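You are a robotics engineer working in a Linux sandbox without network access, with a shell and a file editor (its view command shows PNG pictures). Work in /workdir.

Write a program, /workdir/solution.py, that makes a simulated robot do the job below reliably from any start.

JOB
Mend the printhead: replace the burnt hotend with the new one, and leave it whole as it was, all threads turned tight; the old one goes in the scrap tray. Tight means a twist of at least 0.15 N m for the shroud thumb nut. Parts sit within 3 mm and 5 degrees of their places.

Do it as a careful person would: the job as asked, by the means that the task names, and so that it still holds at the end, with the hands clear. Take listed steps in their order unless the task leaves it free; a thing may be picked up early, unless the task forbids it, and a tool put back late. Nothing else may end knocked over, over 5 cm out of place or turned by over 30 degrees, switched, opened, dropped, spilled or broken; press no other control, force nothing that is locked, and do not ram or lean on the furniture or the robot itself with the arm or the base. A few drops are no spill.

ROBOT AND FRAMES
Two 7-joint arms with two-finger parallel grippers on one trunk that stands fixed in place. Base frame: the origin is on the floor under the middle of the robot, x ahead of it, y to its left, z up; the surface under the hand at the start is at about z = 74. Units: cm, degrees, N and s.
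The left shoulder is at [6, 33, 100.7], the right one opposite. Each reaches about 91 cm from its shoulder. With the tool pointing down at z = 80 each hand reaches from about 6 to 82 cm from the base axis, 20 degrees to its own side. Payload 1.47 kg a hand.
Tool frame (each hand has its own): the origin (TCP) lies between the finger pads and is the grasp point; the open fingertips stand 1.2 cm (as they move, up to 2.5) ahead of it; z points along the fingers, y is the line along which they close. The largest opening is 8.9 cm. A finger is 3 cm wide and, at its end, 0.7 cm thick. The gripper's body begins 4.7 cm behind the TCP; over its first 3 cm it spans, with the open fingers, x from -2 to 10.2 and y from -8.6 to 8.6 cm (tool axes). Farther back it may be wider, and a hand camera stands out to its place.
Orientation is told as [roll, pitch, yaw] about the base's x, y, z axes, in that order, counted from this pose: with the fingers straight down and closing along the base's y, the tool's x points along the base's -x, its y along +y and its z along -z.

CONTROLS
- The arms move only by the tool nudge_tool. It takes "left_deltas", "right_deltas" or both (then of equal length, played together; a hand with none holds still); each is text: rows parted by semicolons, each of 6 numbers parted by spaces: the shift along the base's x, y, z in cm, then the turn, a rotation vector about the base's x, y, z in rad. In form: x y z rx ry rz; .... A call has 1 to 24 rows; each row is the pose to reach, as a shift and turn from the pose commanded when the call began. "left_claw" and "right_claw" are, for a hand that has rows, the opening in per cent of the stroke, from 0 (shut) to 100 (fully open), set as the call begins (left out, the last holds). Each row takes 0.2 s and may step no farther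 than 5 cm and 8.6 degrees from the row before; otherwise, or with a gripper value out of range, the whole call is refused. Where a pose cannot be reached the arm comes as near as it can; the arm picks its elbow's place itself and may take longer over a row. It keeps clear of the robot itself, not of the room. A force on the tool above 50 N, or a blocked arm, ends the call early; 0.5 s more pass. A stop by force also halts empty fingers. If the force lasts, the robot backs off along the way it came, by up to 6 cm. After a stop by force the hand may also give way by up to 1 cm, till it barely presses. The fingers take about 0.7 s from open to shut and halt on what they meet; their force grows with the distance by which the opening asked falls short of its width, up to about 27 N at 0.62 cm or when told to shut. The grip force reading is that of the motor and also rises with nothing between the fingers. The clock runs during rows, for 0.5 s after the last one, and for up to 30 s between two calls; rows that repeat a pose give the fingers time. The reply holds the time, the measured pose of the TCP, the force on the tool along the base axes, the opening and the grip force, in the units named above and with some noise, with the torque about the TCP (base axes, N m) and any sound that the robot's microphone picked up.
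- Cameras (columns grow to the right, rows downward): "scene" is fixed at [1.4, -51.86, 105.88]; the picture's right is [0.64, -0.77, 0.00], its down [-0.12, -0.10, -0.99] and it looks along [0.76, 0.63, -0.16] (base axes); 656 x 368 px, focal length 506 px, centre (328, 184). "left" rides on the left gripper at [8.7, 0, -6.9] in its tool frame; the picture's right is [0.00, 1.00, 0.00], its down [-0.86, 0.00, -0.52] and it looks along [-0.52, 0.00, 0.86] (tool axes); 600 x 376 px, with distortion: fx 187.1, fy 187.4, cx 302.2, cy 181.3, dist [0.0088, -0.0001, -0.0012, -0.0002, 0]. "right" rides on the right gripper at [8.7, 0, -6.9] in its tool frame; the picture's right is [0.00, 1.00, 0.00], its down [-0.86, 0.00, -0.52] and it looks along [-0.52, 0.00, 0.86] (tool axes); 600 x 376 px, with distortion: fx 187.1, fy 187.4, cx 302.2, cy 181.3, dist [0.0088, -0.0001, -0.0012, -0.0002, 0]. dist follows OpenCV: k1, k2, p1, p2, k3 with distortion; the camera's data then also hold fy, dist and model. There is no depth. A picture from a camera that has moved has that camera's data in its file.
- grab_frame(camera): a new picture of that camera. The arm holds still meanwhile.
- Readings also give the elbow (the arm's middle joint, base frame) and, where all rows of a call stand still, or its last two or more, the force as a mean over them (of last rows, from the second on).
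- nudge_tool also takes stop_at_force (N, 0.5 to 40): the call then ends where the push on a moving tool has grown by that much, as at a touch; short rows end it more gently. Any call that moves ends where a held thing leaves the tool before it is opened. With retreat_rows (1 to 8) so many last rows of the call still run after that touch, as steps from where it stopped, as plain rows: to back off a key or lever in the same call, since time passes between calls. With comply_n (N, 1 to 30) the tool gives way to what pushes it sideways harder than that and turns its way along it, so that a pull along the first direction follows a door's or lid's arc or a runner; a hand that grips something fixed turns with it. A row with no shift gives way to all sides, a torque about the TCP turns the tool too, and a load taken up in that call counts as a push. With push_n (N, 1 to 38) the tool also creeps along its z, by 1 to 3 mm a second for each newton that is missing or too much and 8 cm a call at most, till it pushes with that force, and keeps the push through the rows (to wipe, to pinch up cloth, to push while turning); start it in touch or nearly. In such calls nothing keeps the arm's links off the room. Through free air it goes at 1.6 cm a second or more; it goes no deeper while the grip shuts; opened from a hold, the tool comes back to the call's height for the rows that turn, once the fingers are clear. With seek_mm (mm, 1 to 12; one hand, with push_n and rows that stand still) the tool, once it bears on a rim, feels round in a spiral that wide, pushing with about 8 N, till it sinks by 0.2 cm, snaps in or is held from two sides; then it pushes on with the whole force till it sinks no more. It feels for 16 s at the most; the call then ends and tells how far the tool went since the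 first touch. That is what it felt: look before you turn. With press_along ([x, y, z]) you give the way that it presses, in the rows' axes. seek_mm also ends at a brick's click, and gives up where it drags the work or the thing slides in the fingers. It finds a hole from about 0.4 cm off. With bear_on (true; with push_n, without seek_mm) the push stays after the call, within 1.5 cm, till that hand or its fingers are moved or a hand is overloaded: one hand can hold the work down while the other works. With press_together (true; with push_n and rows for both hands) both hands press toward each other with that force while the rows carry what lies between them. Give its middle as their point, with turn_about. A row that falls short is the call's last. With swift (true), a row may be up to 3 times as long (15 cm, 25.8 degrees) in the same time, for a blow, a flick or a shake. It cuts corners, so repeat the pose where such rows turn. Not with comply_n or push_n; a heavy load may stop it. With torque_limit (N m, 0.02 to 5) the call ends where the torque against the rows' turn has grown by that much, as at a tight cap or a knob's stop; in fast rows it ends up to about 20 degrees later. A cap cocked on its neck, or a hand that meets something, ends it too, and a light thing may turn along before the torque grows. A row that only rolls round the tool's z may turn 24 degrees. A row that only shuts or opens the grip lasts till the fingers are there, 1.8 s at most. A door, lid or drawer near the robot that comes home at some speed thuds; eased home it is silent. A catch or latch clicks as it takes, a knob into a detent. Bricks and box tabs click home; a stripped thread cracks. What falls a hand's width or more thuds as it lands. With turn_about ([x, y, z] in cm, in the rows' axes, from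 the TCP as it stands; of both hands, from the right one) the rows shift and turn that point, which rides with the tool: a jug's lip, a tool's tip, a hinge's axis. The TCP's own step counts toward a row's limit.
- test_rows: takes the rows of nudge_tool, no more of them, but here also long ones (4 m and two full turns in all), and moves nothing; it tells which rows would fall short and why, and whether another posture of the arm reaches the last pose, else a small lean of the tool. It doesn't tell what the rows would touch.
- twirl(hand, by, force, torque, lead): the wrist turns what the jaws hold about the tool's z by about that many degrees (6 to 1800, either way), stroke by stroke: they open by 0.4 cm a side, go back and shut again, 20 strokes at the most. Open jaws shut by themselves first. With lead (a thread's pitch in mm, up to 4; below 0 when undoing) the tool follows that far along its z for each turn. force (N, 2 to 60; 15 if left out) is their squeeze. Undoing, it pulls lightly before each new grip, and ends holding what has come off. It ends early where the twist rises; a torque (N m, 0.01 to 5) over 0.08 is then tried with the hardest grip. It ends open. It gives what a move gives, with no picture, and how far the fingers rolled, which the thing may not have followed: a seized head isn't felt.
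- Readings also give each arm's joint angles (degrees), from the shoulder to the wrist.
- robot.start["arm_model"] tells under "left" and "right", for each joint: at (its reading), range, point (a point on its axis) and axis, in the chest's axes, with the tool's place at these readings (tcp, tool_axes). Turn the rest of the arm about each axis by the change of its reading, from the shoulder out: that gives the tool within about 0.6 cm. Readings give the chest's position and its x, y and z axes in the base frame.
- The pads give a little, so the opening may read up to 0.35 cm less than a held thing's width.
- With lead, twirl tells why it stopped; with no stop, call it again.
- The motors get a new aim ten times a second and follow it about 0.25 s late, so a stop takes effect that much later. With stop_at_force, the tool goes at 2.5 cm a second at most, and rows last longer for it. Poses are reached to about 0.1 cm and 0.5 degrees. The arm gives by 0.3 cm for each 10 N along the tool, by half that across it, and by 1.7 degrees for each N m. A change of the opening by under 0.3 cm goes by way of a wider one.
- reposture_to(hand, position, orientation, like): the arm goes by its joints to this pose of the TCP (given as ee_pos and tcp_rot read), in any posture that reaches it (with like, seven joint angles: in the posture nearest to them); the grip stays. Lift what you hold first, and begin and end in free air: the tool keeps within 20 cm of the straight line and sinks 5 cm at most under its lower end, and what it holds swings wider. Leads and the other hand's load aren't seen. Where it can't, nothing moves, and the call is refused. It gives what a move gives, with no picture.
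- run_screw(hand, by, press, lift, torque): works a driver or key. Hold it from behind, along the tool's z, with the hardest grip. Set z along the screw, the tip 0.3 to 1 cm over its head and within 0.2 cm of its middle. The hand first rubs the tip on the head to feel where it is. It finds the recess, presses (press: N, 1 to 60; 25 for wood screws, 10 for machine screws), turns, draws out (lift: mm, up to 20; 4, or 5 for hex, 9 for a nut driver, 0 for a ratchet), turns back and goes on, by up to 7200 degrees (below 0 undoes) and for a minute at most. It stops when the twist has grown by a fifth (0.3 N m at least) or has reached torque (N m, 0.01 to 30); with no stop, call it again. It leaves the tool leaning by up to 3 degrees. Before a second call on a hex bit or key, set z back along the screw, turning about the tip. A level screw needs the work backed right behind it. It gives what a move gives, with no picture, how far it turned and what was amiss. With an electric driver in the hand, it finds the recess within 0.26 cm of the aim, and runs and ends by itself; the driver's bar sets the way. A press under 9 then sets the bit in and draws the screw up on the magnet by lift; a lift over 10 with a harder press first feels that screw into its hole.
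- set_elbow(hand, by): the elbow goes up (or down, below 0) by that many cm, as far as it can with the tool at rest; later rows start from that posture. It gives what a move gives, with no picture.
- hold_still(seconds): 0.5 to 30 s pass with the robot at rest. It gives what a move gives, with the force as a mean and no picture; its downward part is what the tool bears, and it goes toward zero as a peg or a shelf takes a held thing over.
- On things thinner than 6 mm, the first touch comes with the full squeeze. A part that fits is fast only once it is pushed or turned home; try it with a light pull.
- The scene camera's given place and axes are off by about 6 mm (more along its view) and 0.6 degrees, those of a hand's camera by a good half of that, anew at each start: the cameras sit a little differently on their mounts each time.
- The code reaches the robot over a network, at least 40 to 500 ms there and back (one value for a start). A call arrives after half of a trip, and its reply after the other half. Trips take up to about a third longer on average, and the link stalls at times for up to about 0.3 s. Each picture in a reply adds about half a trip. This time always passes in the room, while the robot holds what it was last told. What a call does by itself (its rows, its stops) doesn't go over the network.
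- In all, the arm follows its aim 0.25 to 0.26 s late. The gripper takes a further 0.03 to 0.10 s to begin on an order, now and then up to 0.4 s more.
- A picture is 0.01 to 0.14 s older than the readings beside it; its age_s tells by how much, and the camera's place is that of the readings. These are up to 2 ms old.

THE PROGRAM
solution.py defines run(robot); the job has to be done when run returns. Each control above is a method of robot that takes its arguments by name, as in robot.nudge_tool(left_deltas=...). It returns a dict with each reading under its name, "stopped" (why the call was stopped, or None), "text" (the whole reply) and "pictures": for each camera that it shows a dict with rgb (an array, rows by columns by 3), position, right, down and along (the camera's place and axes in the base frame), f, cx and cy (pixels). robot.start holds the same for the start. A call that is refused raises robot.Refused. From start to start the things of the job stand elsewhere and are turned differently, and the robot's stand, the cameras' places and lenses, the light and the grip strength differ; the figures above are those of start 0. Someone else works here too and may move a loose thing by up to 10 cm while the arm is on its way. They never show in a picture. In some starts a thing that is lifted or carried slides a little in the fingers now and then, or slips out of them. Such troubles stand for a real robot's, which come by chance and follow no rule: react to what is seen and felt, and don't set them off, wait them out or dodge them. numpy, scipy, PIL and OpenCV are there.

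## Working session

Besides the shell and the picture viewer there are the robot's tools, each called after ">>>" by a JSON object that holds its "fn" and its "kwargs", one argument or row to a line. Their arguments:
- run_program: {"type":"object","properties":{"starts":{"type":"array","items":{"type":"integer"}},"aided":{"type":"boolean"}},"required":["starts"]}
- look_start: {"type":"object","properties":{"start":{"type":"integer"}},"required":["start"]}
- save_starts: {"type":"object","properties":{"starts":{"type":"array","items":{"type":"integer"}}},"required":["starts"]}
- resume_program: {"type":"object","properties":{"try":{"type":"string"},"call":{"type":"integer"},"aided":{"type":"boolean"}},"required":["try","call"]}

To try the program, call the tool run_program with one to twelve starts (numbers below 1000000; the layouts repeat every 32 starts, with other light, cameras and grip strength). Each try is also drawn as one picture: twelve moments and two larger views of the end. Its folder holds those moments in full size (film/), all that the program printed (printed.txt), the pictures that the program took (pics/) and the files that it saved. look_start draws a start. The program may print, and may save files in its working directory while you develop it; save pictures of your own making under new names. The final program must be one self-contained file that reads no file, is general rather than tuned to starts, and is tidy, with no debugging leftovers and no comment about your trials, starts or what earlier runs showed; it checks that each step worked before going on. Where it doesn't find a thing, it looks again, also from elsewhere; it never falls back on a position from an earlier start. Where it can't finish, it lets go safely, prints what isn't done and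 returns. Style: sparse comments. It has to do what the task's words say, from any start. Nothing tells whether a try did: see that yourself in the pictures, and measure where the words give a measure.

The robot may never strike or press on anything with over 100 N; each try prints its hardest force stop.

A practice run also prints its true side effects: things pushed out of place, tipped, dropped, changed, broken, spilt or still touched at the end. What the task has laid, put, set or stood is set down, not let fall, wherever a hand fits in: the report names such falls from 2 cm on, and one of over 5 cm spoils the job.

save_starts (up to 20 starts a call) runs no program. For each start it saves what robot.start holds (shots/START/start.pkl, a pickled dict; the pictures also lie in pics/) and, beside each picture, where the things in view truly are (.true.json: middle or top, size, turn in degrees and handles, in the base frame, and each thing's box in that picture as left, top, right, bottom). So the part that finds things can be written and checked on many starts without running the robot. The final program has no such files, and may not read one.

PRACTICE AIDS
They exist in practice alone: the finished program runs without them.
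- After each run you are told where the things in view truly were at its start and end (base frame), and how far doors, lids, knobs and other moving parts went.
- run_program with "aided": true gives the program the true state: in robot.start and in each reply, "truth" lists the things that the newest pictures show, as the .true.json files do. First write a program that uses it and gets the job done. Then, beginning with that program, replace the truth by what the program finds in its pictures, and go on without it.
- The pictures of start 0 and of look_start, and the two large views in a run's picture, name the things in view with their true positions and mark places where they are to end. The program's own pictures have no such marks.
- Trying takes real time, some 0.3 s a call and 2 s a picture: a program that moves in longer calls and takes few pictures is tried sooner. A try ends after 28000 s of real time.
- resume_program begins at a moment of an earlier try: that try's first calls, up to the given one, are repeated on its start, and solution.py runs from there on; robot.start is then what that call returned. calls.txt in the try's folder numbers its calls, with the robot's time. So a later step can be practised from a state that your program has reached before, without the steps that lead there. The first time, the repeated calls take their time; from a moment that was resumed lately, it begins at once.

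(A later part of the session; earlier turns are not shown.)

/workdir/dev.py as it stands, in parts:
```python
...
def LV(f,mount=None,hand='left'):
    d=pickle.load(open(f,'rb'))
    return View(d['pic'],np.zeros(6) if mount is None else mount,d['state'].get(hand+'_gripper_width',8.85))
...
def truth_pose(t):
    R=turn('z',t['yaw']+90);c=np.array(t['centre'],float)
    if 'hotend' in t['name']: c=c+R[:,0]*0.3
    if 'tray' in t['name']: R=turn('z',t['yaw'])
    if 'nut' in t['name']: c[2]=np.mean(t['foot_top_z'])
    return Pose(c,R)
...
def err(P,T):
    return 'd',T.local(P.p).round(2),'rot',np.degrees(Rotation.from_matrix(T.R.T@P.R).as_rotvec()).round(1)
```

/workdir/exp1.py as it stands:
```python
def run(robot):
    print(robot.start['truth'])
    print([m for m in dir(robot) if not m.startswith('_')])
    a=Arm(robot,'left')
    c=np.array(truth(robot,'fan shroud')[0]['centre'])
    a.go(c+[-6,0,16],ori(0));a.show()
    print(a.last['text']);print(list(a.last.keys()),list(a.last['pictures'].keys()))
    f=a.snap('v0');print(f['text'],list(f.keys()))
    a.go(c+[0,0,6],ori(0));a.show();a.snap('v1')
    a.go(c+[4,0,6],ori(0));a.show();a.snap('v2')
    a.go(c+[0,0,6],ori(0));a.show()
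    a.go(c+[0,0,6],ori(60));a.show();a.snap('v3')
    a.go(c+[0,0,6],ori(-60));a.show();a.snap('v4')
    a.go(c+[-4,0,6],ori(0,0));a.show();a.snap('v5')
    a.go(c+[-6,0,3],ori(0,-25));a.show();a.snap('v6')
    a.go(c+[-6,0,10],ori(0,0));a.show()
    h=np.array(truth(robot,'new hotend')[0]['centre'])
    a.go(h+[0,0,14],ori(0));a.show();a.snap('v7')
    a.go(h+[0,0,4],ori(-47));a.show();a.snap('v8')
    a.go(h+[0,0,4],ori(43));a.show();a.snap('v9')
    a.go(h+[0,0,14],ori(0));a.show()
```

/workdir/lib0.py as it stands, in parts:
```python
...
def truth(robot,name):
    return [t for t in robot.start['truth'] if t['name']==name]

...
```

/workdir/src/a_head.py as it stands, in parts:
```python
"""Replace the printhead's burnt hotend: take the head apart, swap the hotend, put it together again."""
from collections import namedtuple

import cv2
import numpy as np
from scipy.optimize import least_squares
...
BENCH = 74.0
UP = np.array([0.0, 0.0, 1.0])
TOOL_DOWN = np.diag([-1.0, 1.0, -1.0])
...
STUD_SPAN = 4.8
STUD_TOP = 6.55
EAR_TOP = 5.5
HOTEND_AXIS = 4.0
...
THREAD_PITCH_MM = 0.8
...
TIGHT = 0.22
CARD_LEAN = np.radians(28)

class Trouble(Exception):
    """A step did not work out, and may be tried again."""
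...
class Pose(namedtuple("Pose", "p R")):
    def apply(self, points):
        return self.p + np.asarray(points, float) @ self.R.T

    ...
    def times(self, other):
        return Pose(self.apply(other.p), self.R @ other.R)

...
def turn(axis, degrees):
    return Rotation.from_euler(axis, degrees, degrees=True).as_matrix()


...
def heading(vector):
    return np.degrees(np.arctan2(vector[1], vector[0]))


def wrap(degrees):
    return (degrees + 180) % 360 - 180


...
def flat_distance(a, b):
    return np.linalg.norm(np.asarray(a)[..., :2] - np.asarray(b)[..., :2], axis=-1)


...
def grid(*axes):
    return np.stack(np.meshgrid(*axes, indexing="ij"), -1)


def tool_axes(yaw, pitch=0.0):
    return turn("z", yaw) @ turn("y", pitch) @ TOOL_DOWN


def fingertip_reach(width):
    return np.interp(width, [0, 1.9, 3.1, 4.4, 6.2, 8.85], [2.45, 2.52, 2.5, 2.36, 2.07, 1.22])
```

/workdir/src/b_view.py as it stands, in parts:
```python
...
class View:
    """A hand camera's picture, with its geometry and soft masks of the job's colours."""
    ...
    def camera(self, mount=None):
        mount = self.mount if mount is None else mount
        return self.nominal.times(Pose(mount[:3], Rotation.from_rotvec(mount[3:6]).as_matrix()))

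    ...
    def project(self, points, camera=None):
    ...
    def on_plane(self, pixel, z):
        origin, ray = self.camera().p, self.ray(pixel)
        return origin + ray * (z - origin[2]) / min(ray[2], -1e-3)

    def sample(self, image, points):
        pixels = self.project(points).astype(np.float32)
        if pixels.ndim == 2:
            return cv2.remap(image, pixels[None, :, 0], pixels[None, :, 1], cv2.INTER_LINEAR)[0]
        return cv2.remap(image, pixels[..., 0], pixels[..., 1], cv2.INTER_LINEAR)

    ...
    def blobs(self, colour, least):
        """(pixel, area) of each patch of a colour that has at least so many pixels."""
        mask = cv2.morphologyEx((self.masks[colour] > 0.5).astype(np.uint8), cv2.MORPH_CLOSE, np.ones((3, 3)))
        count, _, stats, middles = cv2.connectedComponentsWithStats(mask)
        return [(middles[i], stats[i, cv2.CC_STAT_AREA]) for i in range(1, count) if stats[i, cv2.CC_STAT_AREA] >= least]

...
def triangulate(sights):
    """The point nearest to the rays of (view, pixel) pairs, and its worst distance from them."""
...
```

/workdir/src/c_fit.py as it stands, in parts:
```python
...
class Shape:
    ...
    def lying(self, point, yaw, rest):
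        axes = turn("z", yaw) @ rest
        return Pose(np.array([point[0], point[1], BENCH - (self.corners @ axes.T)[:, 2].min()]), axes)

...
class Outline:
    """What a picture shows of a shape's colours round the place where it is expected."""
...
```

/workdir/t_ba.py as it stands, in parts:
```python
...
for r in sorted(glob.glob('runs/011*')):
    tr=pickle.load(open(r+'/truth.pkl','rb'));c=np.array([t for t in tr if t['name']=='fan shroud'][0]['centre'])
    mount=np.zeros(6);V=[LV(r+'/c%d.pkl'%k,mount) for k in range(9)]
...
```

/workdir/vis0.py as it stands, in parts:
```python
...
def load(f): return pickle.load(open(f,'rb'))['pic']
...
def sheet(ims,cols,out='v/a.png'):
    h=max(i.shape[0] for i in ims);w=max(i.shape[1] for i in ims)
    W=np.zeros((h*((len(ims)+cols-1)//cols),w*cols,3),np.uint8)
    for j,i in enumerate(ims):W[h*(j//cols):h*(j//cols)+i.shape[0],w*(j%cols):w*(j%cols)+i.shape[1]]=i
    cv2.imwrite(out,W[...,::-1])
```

View /workdir/runs/011_start1/film.png

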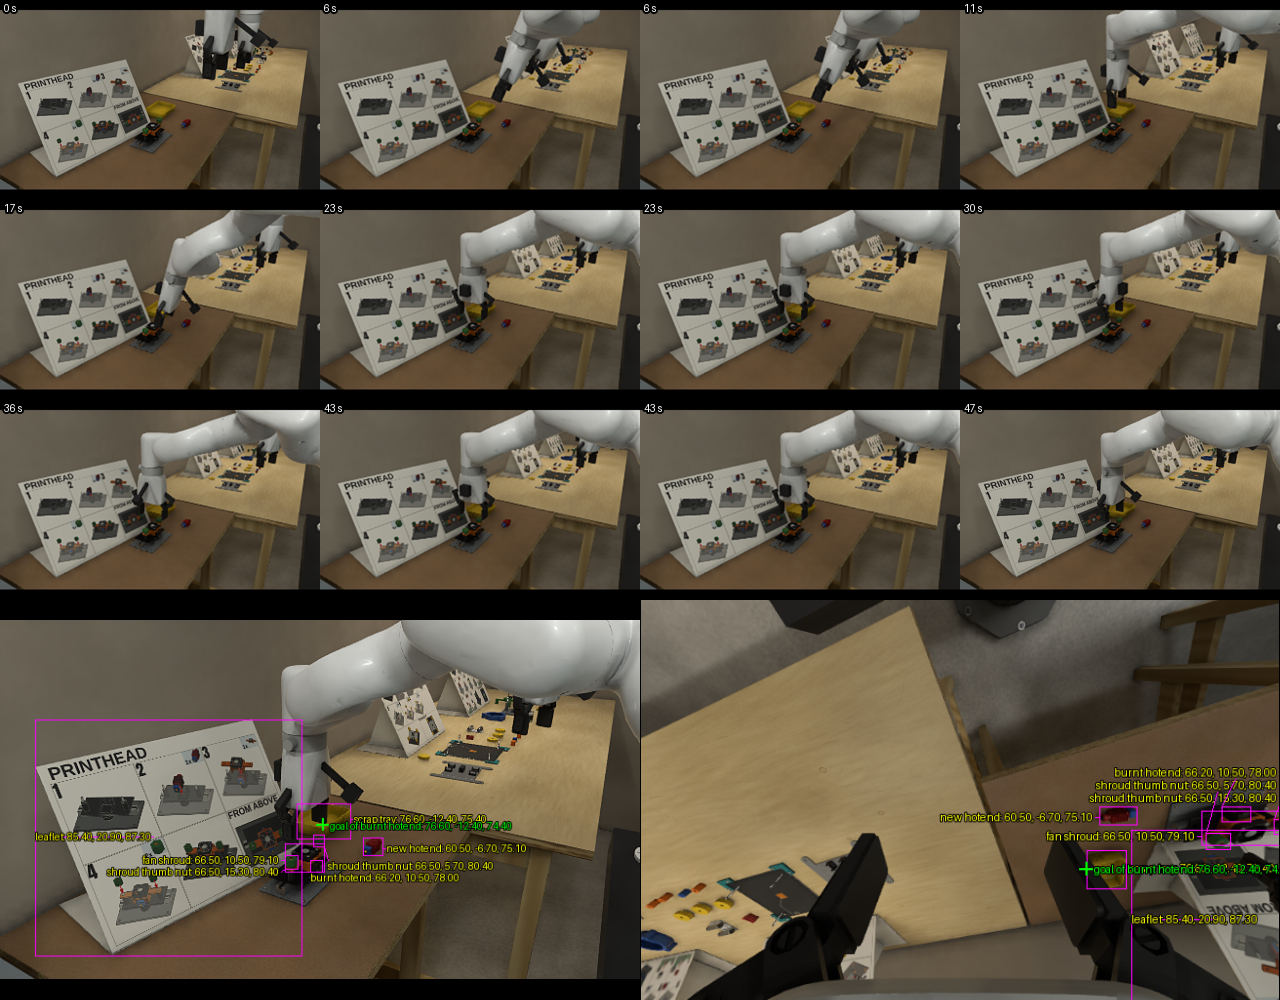

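```bash
cd /workdir && cat > src/d_hand.py <<'EOF'


# ---------------------------------------------------------------- hands

def filled(xs, ys, zs, spacing=0.8):
    return grid(*(np.linspace(a, b, int(abs(b - a) / spacing) + 2) for a, b in (xs, ys, zs))).reshape(-1, 3)


@lru_cache
def gripper_points(width):
    tip, half = fingertip_reach(width), width / 2
    finger = np.vstack([filled((-1.5, 1.5), (half, half + 0.7), (tip - 1.8, tip)),
                        filled((-1.5, 1.5), (half, half + 1.4), (tip - 4.2, tip - 1.8), 1.2),
                        filled((-1.9, 1.9), (half, half + 2.6), (-4.7, tip - 4.2), 1.5)])
    return np.vstack([finger, finger * [1, -1, 1],
                      filled((-2, 2), (-8.6, 8.6), (-7.7, -4.7), 2.1),
                      filled((2, 10.3), (-2.4, 2.4), (-7.7, -5.2), 2.6),
                      filled((-4.5, 11.6), (-4.5, 4.5), (-12, -8), 4.6)])


def yaw_and_tilt(axes):
    turned = axes @ TOOL_DOWN
    yaw = np.degrees(np.arctan2(turned[1, 0] - turned[0, 1], turned[0, 0] + turned[1, 1]))
    return yaw, Rotation.from_matrix(turn("z", -yaw) @ turned).as_rotvec()


class Hand:
    def __init__(self, robot, name, readings):
        self.robot, self.name, self.readings = robot, name, readings
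        self.side = 1 if name == "left" else -1
        self.shoulder = np.array([6, 33 * self.side, 100.7])
        self.home = Pose(np.array([36, 30 * self.side, 100.0]), tool_axes(30 * self.side))
        self.mount = np.zeros(6)
        self.part = None
        self.hold = None

    def read(self, key):
        return np.array(self.readings[f"{self.name}_{key}"], float)

    @property
    def pose(self):
        return Pose(self.read("ee_pos"), turn("xyz", self.read("tcp_rot")) @ TOOL_DOWN)

    @property
    def width(self):
        return float(self.read("gripper_width"))

    def wrist_angle(self, pose):
        """Roughly what the last joint would read at a pose."""
        return wrap(self.side * (yaw_and_tilt(pose.R)[0] - 1.3 * heading(pose.p - self.shoulder)) - 196)

    def reaches(self, pose):
        along, across = pose.R[:, 2], pose.p - self.shoulder
        depth = across @ along
        stretch = np.hypot(depth - 24.7, np.linalg.norm(across - depth * along) - 7.6)
        return stretch < 63.3 and abs(self.wrist_angle(pose)) < 172

    def look(self):
        return View(self.robot.grab_frame(camera=self.name)["pictures"][self.name], self.mount, self.width)

    def call(self, control, **arguments):
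        reply = getattr(self.robot, control)(**arguments)
        self.readings.update(reply)
        if self.part and self.width < self.part.width - 0.6:
            self.part.lost(self.pose.times(self.hold))
            name, self.part = self.part.name, None
            raise Trouble(f"the {name} slipped out of the fingers")
        return reply

    def rows(self, rows, opening=None, **options):
        """Plays rows; returns why they were stopped, if they were."""
        options[f"{self.name}_deltas"] = ";".join(" ".join(f"{value:.4f}" for value in row) for row in rows)
        if opening is not None:
            options[f"{self.name}_claw"] = min(100.0, 100 * opening / 8.85)
        return self.call("nudge_tool", **options)["stopped"]

    def line(self, start, end, step):
        """Poses from start to end that turn the way the wrist has room for."""
        (yaw, tilt), (end_yaw, end_tilt) = yaw_and_tilt(start.R), yaw_and_tilt(end.R)
        swing = wrap(end_yaw - yaw)
        if abs(swing) > 25:
            expected = self.side * (self.wrist_angle(end) - self.read("joint angles")[6])
            swing = expected + wrap(swing - expected)
        degrees = abs(swing) + np.degrees(np.linalg.norm(end_tilt - tilt))
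        count = int(max(np.linalg.norm(end.p - start.p) / step, degrees / 8)) + 1
        return [Pose(start.p + f * (end.p - start.p),
                     turn("z", yaw + f * swing) @ Rotation.from_rotvec(tilt + f * (end_tilt - tilt)).as_matrix() @ TOOL_DOWN)
                for f in np.arange(1, count + 1) / count]

    def move(self, target, opening=None, step=3.0):
        path = self.line(self.pose, target, step) + [target]
        for first in range(0, len(path), 21):
            start = self.pose
            rows = [offset(start, pose) for pose in path[first:first + 21]]
            stopped = self.rows(rows, opening)
            if stopped and "force" in stopped:
                raise Trouble(f"the {self.name} hand met something")

    def settle(self, target, within=0.05):
        """Trims away what friction in the joints leaves of an error."""
        for _ in range(6):
            error = offset(self.pose, target)
            if np.linalg.norm(error[:2]) < within and abs(error[2]) < 0.12 and np.linalg.norm(error[3:]) < within / 6:
                return
            self.rows([error * (1 if np.linalg.norm(error[:3]) > 0.25 else 0.65)])
        if np.linalg.norm(offset(self.pose, target)[:3]) > 0.4:
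            raise Trouble(f"the {self.name} hand does not get to its place")

    def feel(self, shift, force, step=0.15):
        """Creeps along a shift; tells whether it touched something."""
        count = int(np.linalg.norm(shift) / step) + 1
        row = np.r_[shift, 0, 0, 0] / count
        for first in range(0, count, 24):
            if self.rows(np.outer(np.arange(1, min(24, count - first) + 1), row), stop_at_force=force):
                return True
        return False

    def set_fingers(self, opening):
        self.rows(np.zeros((2, 6)), opening)

    def let_go(self, opening):
        part, self.part = self.part, None
        if part:
            part.pose = self.pose.times(self.hold)
        self.set_fingers(opening)

    def twirl(self, degrees, **options):
        reply = self.call("twirl", hand=self.name, by=degrees, lead=np.sign(degrees) * THREAD_PITCH_MM, **options)
        return abs(reply.get("fingers rolled", 0)), reply["stopped"] or ""


def offset(start, end):
    return np.r_[end.p - start.p, Rotation.from_matrix(end.R @ start.R.T).as_rotvec()]
EOF
cat > src/e_scene.py <<'EOF'


# ---------------------------------------------------------------- the bench and what is on it

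class Part:
    """A loose thing. Its grips are poses of the tool in its own frame, the upright ones first."""

    def __init__(self, name, shape, width=0.0, opening=0.0, grips=(), mark=None):
        self.name, self.shape = name, shape
        self.width, self.opening, self.grips, self.mark = width, opening, list(grips), mark
        self.points = filled(*zip(shape.low, shape.high))
        self.pose = None
        self.seat = None
        self.seated = False
        self.missing = False

    def lost(self, last_seen):
        self.pose, self.seated, self.missing = last_seen, False, True


def grips_round(point, yaws, leans):
    """Tool poses with the fingertips just past a point of the part."""
    poses = []
    for lean in leans:
        for yaw in yaws:
            axes = tool_axes(yaw, lean)
            raised = np.add(point, UP * abs(np.sin(np.radians(lean))))
            poses.append(Pose(raised - 2.25 * axes[:, 2], axes))
    return poses


def box_distance(points, pose, low, high):
    local = pose.local(points)
    beyond = np.maximum(np.subtract(low, local), local - high)
    return np.linalg.norm(np.maximum(beyond, 0), axis=-1) + np.minimum(beyond.max(-1), 0)


class Scene:
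    def __init__(self):
        self.head = None
        self.card = None
        self.card_width = 0.0
        self.open_spots = np.zeros((0, 3))
        hotend_grips = grips_round((-0.5, 0, 0), (0, 180), (0, 14, -14, 26, -26))
        self.burnt = Part("burnt hotend", BURNT_HOTEND, 2.2, 4.2, hotend_grips)
        self.new = Part("new hotend", NEW_HOTEND, 2.2, 4.2, hotend_grips)
        self.shroud = Part("fan shroud", SHROUD, 4.0, 5.6, grips_round((0, 0, 0.7), (0, 180), (0,)), ("hub", 1.34))
        nut_grips = grips_round((0, 0, -0.05), (90, -90, 60, 120, -60, -120, 30, 150, -30, -150, 180, 0), (0,))
        self.nuts = [Part("thumb nut", NUT, 2.2, 4.2, nut_grips, ("insert", 0.85)) for _ in range(2)]
        self.tray = Part("scrap tray", TRAY)
        self.parts = [self.burnt, self.new, self.shroud, *self.nuts]

    def place_head(self, head):
        """Sets the printhead's frame, and with it the seats of its parts."""
        self.head = head
        seats = [(0, 0, HOTEND_AXIS), (0, 0, HOTEND_AXIS), (0, 0, EAR_TOP - 0.4),
                 (0, STUD_SPAN, EAR_TOP + 0.85), (0, -STUD_SPAN, EAR_TOP + 0.85)]
        for part, seat in zip(self.parts, seats):
            part.seat = Pose(head.apply(seat), head.R)
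            if part is not self.new:
                part.pose, part.seated = part.seat, True

    def obstacles(self, without=None, head=True):
        card = Pose(self.card.p, self.card.R @ turn("y", CARD_LEAN))
        boxes = [(card, (0, -self.card_width / 2 - 1, -3), (8, self.card_width / 2 + 1, 31))]
        if head:
            top = EAR_TOP + 1.7 if any(nut.seated for nut in self.nuts) else STUD_TOP
            boxes += [(self.head, (-5, -7.5, -2), (5, 7.5, 0.5)), (self.head, (-2.6, -6.6, -2), (3.7, 6.6, 3)),
                      (self.head, (-3.5, -2.3, 2.5), (3, 2.3, 5.2)), (self.head, (-2.3, -5.9, 2.5), (2.3, 5.9, top))]
        if self.tray.pose is not None:
            for side in (-1, 1):
                boxes += [(self.tray.pose, (6.2 * side - 0.4, -5, -3), (6.2 * side + 0.4, 5, 1.4)),
                          (self.tray.pose, (-6.5, 4.7 * side - 0.4, -3), (6.5, 4.7 * side + 0.4, 1.4))]
        return boxes + [(part.pose, part.shape.low, part.shape.high) for part in self.parts
                        if part is not without and part.pose is not None and not part.seated and not part.missing]

    def clearance(self, points, without=None, head=True):
        return np.min([box_distance(points, *solid) for solid in self.obstacles(without, head)], axis=0)

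    def on_card(self, point):
        x, y, _ = self.card.local(point)
        return x > -0.3 and abs(y) < self.card_width / 2 + 3

    def in_tray(self, point, margin=0.0):
        return self.tray.pose is not None and (abs(self.tray.pose.local(point)[..., :2]) < np.add((6.2, 4.7), margin)).all(-1)

    def find_head(self, views):
        """The printhead shows as two green nuts with the orange shroud between them; the card's pictures lie farther."""
        nuts = []
        for first, second in combinations(views, 2):
            for (a, _), (b, _) in product(first.blobs("green", 25), second.blobs("green", 25)):
                point, miss = triangulate([(first, a), (second, b)])
                if miss < 0.9 and abs(point[2] - BENCH - EAR_TOP - 1) < 1.8:
                    nuts.append(point)
        heads = []
        for a, b in permutations(nuts, 2):
            head = Pose(np.r_[(a + b)[:2] / 2, BENCH], turn("z", heading(a - b) - 90))
            plate = head.apply(filled((-2.3, 2.3), (-3.5, 3.5), (EAR_TOP, EAR_TOP), 0.3))
            orange = np.mean([view.sample(view.masks["orange"], plate).mean() for view in views])
            if a[1] > b[1] and abs(np.linalg.norm(a - b) - 2 * STUD_SPAN) < 1.2 and orange > 0.12:
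                heads.append(head)
        if heads:
            self.place_head(min(heads, key=lambda head: head.p[0]))
        return bool(heads)

    def find_card(self, views):
        """The card's foot is the long line behind the printhead where the bench turns white."""
        plane = self.head.p + grid(np.arange(2, 30, 0.2), np.arange(-45, 45, 0.5), [0.0])[:, :, 0]
        edge = []
        for view in views:
            white, bench = (view.sample(view.masks[colour], plane) > 0.5 for colour in ("white", "bench"))
            begins = bench[:-8] & bench[1:-7] & ~white[2:-6] & white[5:-3] & white[8:] & (white[3:-5] | ~bench[3:-5])
            edge += [plane[column.argmax() + 3, j] for j, column in enumerate(begins.T) if column.any()]
        lines = []
        for yaw in np.arange(-25, 25.1, 1.0):
            local = Pose(self.head.p, turn("z", yaw)).local(np.reshape(edge, (-1, 3)))
            for distance in np.arange(3, 18, 0.3):
                along = local[abs(local[:, 0] - distance) < 0.5, 1]
                lines.append((len(along), yaw, distance, along))
        count, yaw, distance, along = max(lines, key=lambda line: line[0])
        if count < 30:
            return False
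        low, high = np.percentile(along, [1, 99])
        frame = Pose(self.head.p, turn("z", yaw))
        self.card = Pose(frame.apply([distance, (low + high) / 2, 0]), frame.R)
        self.card_width = max(high - low, 2 * CARD_WIDTH - (high - low))
        return True

    def find_open_spots(self, views):
        """Places before the printhead with bare bench all round."""
        plane = self.head.p + grid(np.arange(-22, 12, 0.5), np.arange(-36, 30, 0.5), [0.0])[:, :, 0]
        bare = np.max([view.sample(view.masks["bench"] * (view.masks["light"] < 0.45), plane) for view in views], 0)
        inner = cv2.erode((bare > 0.5).astype(np.uint8), np.ones((13, 13)), borderValue=0)
        self.open_spots = plane[::3, ::3][inner[::3, ::3] > 0]
        return len(self.open_spots) > 50

    def search(self, part, view):
        """The pose of a loose part in a view, or None."""
        shape = part.shape
        others = [other for other in self.parts if other is not part and other.shape is shape and not other.missing]
        found = []
        for pixel, area in view.blobs(shape.colours[-1], 25):
            point = view.on_plane(pixel, BENCH + 1.1)
            size = area * (np.linalg.norm(point - view.camera().p) / view.focal[0]) ** 2 / np.prod(shape.high[:2] * 2)
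            taken = any(np.linalg.norm(view.project(other.pose.p) - pixel) < np.sqrt(area) for other in others)
            if not 0.3 < size < 9 or taken or self.on_card(point) or flat_distance(point, self.head.p) > 42:
                continue
            for rank, rest in enumerate(shape.rests):
                starts = [shape.lying(point, yaw, rest) for yaw in range(0, 360, 15)]
                outline = Outline(shape, view, starts[3], 2.5)
                pose, score = fit(shape, [view], max(starts, key=outline.overlap), (1, 1, 0, 0, 0, 20))
                if score > 0.5:
                    far = 0 if part.pose is None else flat_distance(pose.p, part.pose.p)
                    found.append((score - 0.02 * rank - 0.005 * far, pose))
        return max(found, key=lambda item: item[0])[1] if found else None
EOF
python3 - <<'EOF'
s=open('/workdir/src/a_head.py').read()
s=s.replace("from collections import namedtuple\n","from collections import namedtuple\nfrom functools import lru_cache\nfrom itertools import combinations, permutations, product\n")
s=s.replace("CARD_LEAN = np.radians(28)","CARD_LEAN = 28\nCARD_WIDTH = 42.0")
open('/workdir/src/a_head.py','w').write(s)
EOF
cat > t2.py <<'EOF'
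from dev import *
ims=[]
for r in sorted(glob.glob(sys.argv[1])):
    T={t['name']:t for t in pickle.load(open(r+'/truth.pkl','rb'))}
    V=[LV(r+'/%s.pkl'%n,None,h) for n,h in(('sl','left'),('sr','right'))]
    S=Scene();t0=time.time();ok=S.find_head(V),S.find_card(V),S.find_open_spots(V)
    print(r[5:],ok,'head',(S.head.p-T['fan shroud']['centre'])[:2].round(2),heading(S.head.R[:,0]).round(1),'card',S.card.p[:2].round(1),heading(S.card.R[:,0]).round(1),round(S.card_width),'gap %.1f'%-S.card.local(S.head.p)[0],end=' ')
    if 'leaflet' in T: print(S.card.local(T['leaflet']['centre'])[:2].round(1),T['leaflet']['yaw']+90,end='')
    print()
    for part in (S.tray,S.new):
        for v in V:
            P=S.search(part,v)
            if P is not None: part.pose=P
            if part.name in T: print('     ',part.name,None if P is None else err(P,truth_pose(T[part.name])))
    print('      t %.1f'%(time.time()-t0))
    v=V[0];im=v.rgb.astype(np.uint8).copy()
    for p in v.project(S.open_spots):cv2.circle(im,tuple(map(int,p)),1,(0,255,0))
    for P,lo,hi in S.obstacles():
        if hi[2]>20: lo,hi=lo,(0,hi[1],30)
        cv2.polylines(im,[cv2.convexHull(v.project(P.apply(box(*zip((lo[0],lo[1],max(lo[2],-1.4 if P is S.tray.pose else 0 if P is S.head or hi[2]>20 else -9)),hi)))).astype(np.int32))],True,(0,255,255))
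    ims.append(im)
sheet(ims[:12],3)
EOF
python3 t2.py 'runs/011*'
```

```text
011_start1 (True, True, True) head [-1.06 -0.2 ] 1.0 card [78.  29.5] -10.0 56 gap 9.0 
      scrap tray ('d', array([1.03, 0.98, 0.  ]), 'rot', array([  -0. ,   -0. , -179.7]))
      scrap tray ('d', array([-0.35, -0.05,  0.  ]), 'rot', array([  -0. ,   -0. , -179.9]))
      new hotend ('d', array([0.83, 0.52, 0.  ]), 'rot', array([ 0. ,  0. , -1.8]))
      new hotend ('d', array([-0.4 , -0.35,  0.  ]), 'rot', array([ 0. ,  0. , -2.2]))
      t 0.2
011_start10 (True, True, True) head [-0.18  0.33] 0.2 card [83.9 28.8] 0.0 43 gap 12.6 
      scrap tray ('d', array([-0.28,  0.03,  0.  ]), 'rot', array([  -0. ,   -0. , -179.8]))
      scrap tray ('d', array([-0.52, -0.72,  0.  ]), 'rot', array([  -0. ,   -0. , -179.6]))
      new hotend ('d', array([ 0.29, -0.27,  0.  ]), 'rot', array([0. , 0. , 4.5]))
      new hotend ('d', array([0.47, 0.6 , 0.  ]), 'rot', array([ 0. ,  0. , -9.9]))
      t 0.3
011_start13 (True, True, True) head [0.51 0.21] -0.3 card [77.2 18.6] 0.0 43 gap 10.2 
      new hotend ('d', array([0.69, 0.29, 0.  ]), 'rot', array([0. , 0. , 1.9]))
      new hotend ('d', array([-0.01, -0.12,  0.  ]), 'rot', array([ 0. ,  0. , -0.2]))
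      t 0.2
011_start3 (True, True, True) head [-1.22 -0.59] 1.9 card [82.7 28.2] -2.0 45 gap 12.0 
      new hotend ('d', array([0.24, 0.01, 0.  ]), 'rot', array([ 0. ,  0. , -0.3]))
      new hotend ('d', array([-0.33,  0.17,  0.  ]), 'rot', array([ 0. ,  0. , -0.7]))
      t 0.3
011_start6 (True, True, True) head [-0.28 -0.39] -0.6 card [76.   8.4] 3.0 44 gap 10.2 
      scrap tray ('d', array([ 0.63, -0.65,  0.  ]), 'rot', array([  -0. ,   -0. , -179.7]))
      scrap tray ('d', array([0.29, 0.73, 0.  ]), 'rot', array([  0. ,   0. , 179.9]))
      new hotend ('d', array([ 0.74, -0.37,  0.  ]), 'rot', array([ 0. ,  0. , -0.8]))
      new hotend ('d', array([0.02, 0.54, 0.  ]), 'rot', array([ 0. ,  0. , -0.9]))
      t 0.2
011_start8 (True, True, True) head [-0.24 -0.1 ] -0.3 card [78.5 22.5] 3.0 43 gap 12.6 
      scrap tray ('d', array([ 0.2 , -0.39,  0.  ]), 'rot', array([  -0. ,   -0. , -179.6]))
      scrap tray ('d', array([ 0.56, -0.31,  0.  ]), 'rot', array([  -0. ,   -0. , -179.2]))
      new hotend ('d', array([ 0.2 , -0.36, -0.1 ]), 'rot', array([ 0. ,  0. , -7.2]))
      new hotend ('d', array([ 0.27, -0.53, -0.1 ]), 'rot', array([ 0. ,  0. , -5.4]))
      t 0.3
```

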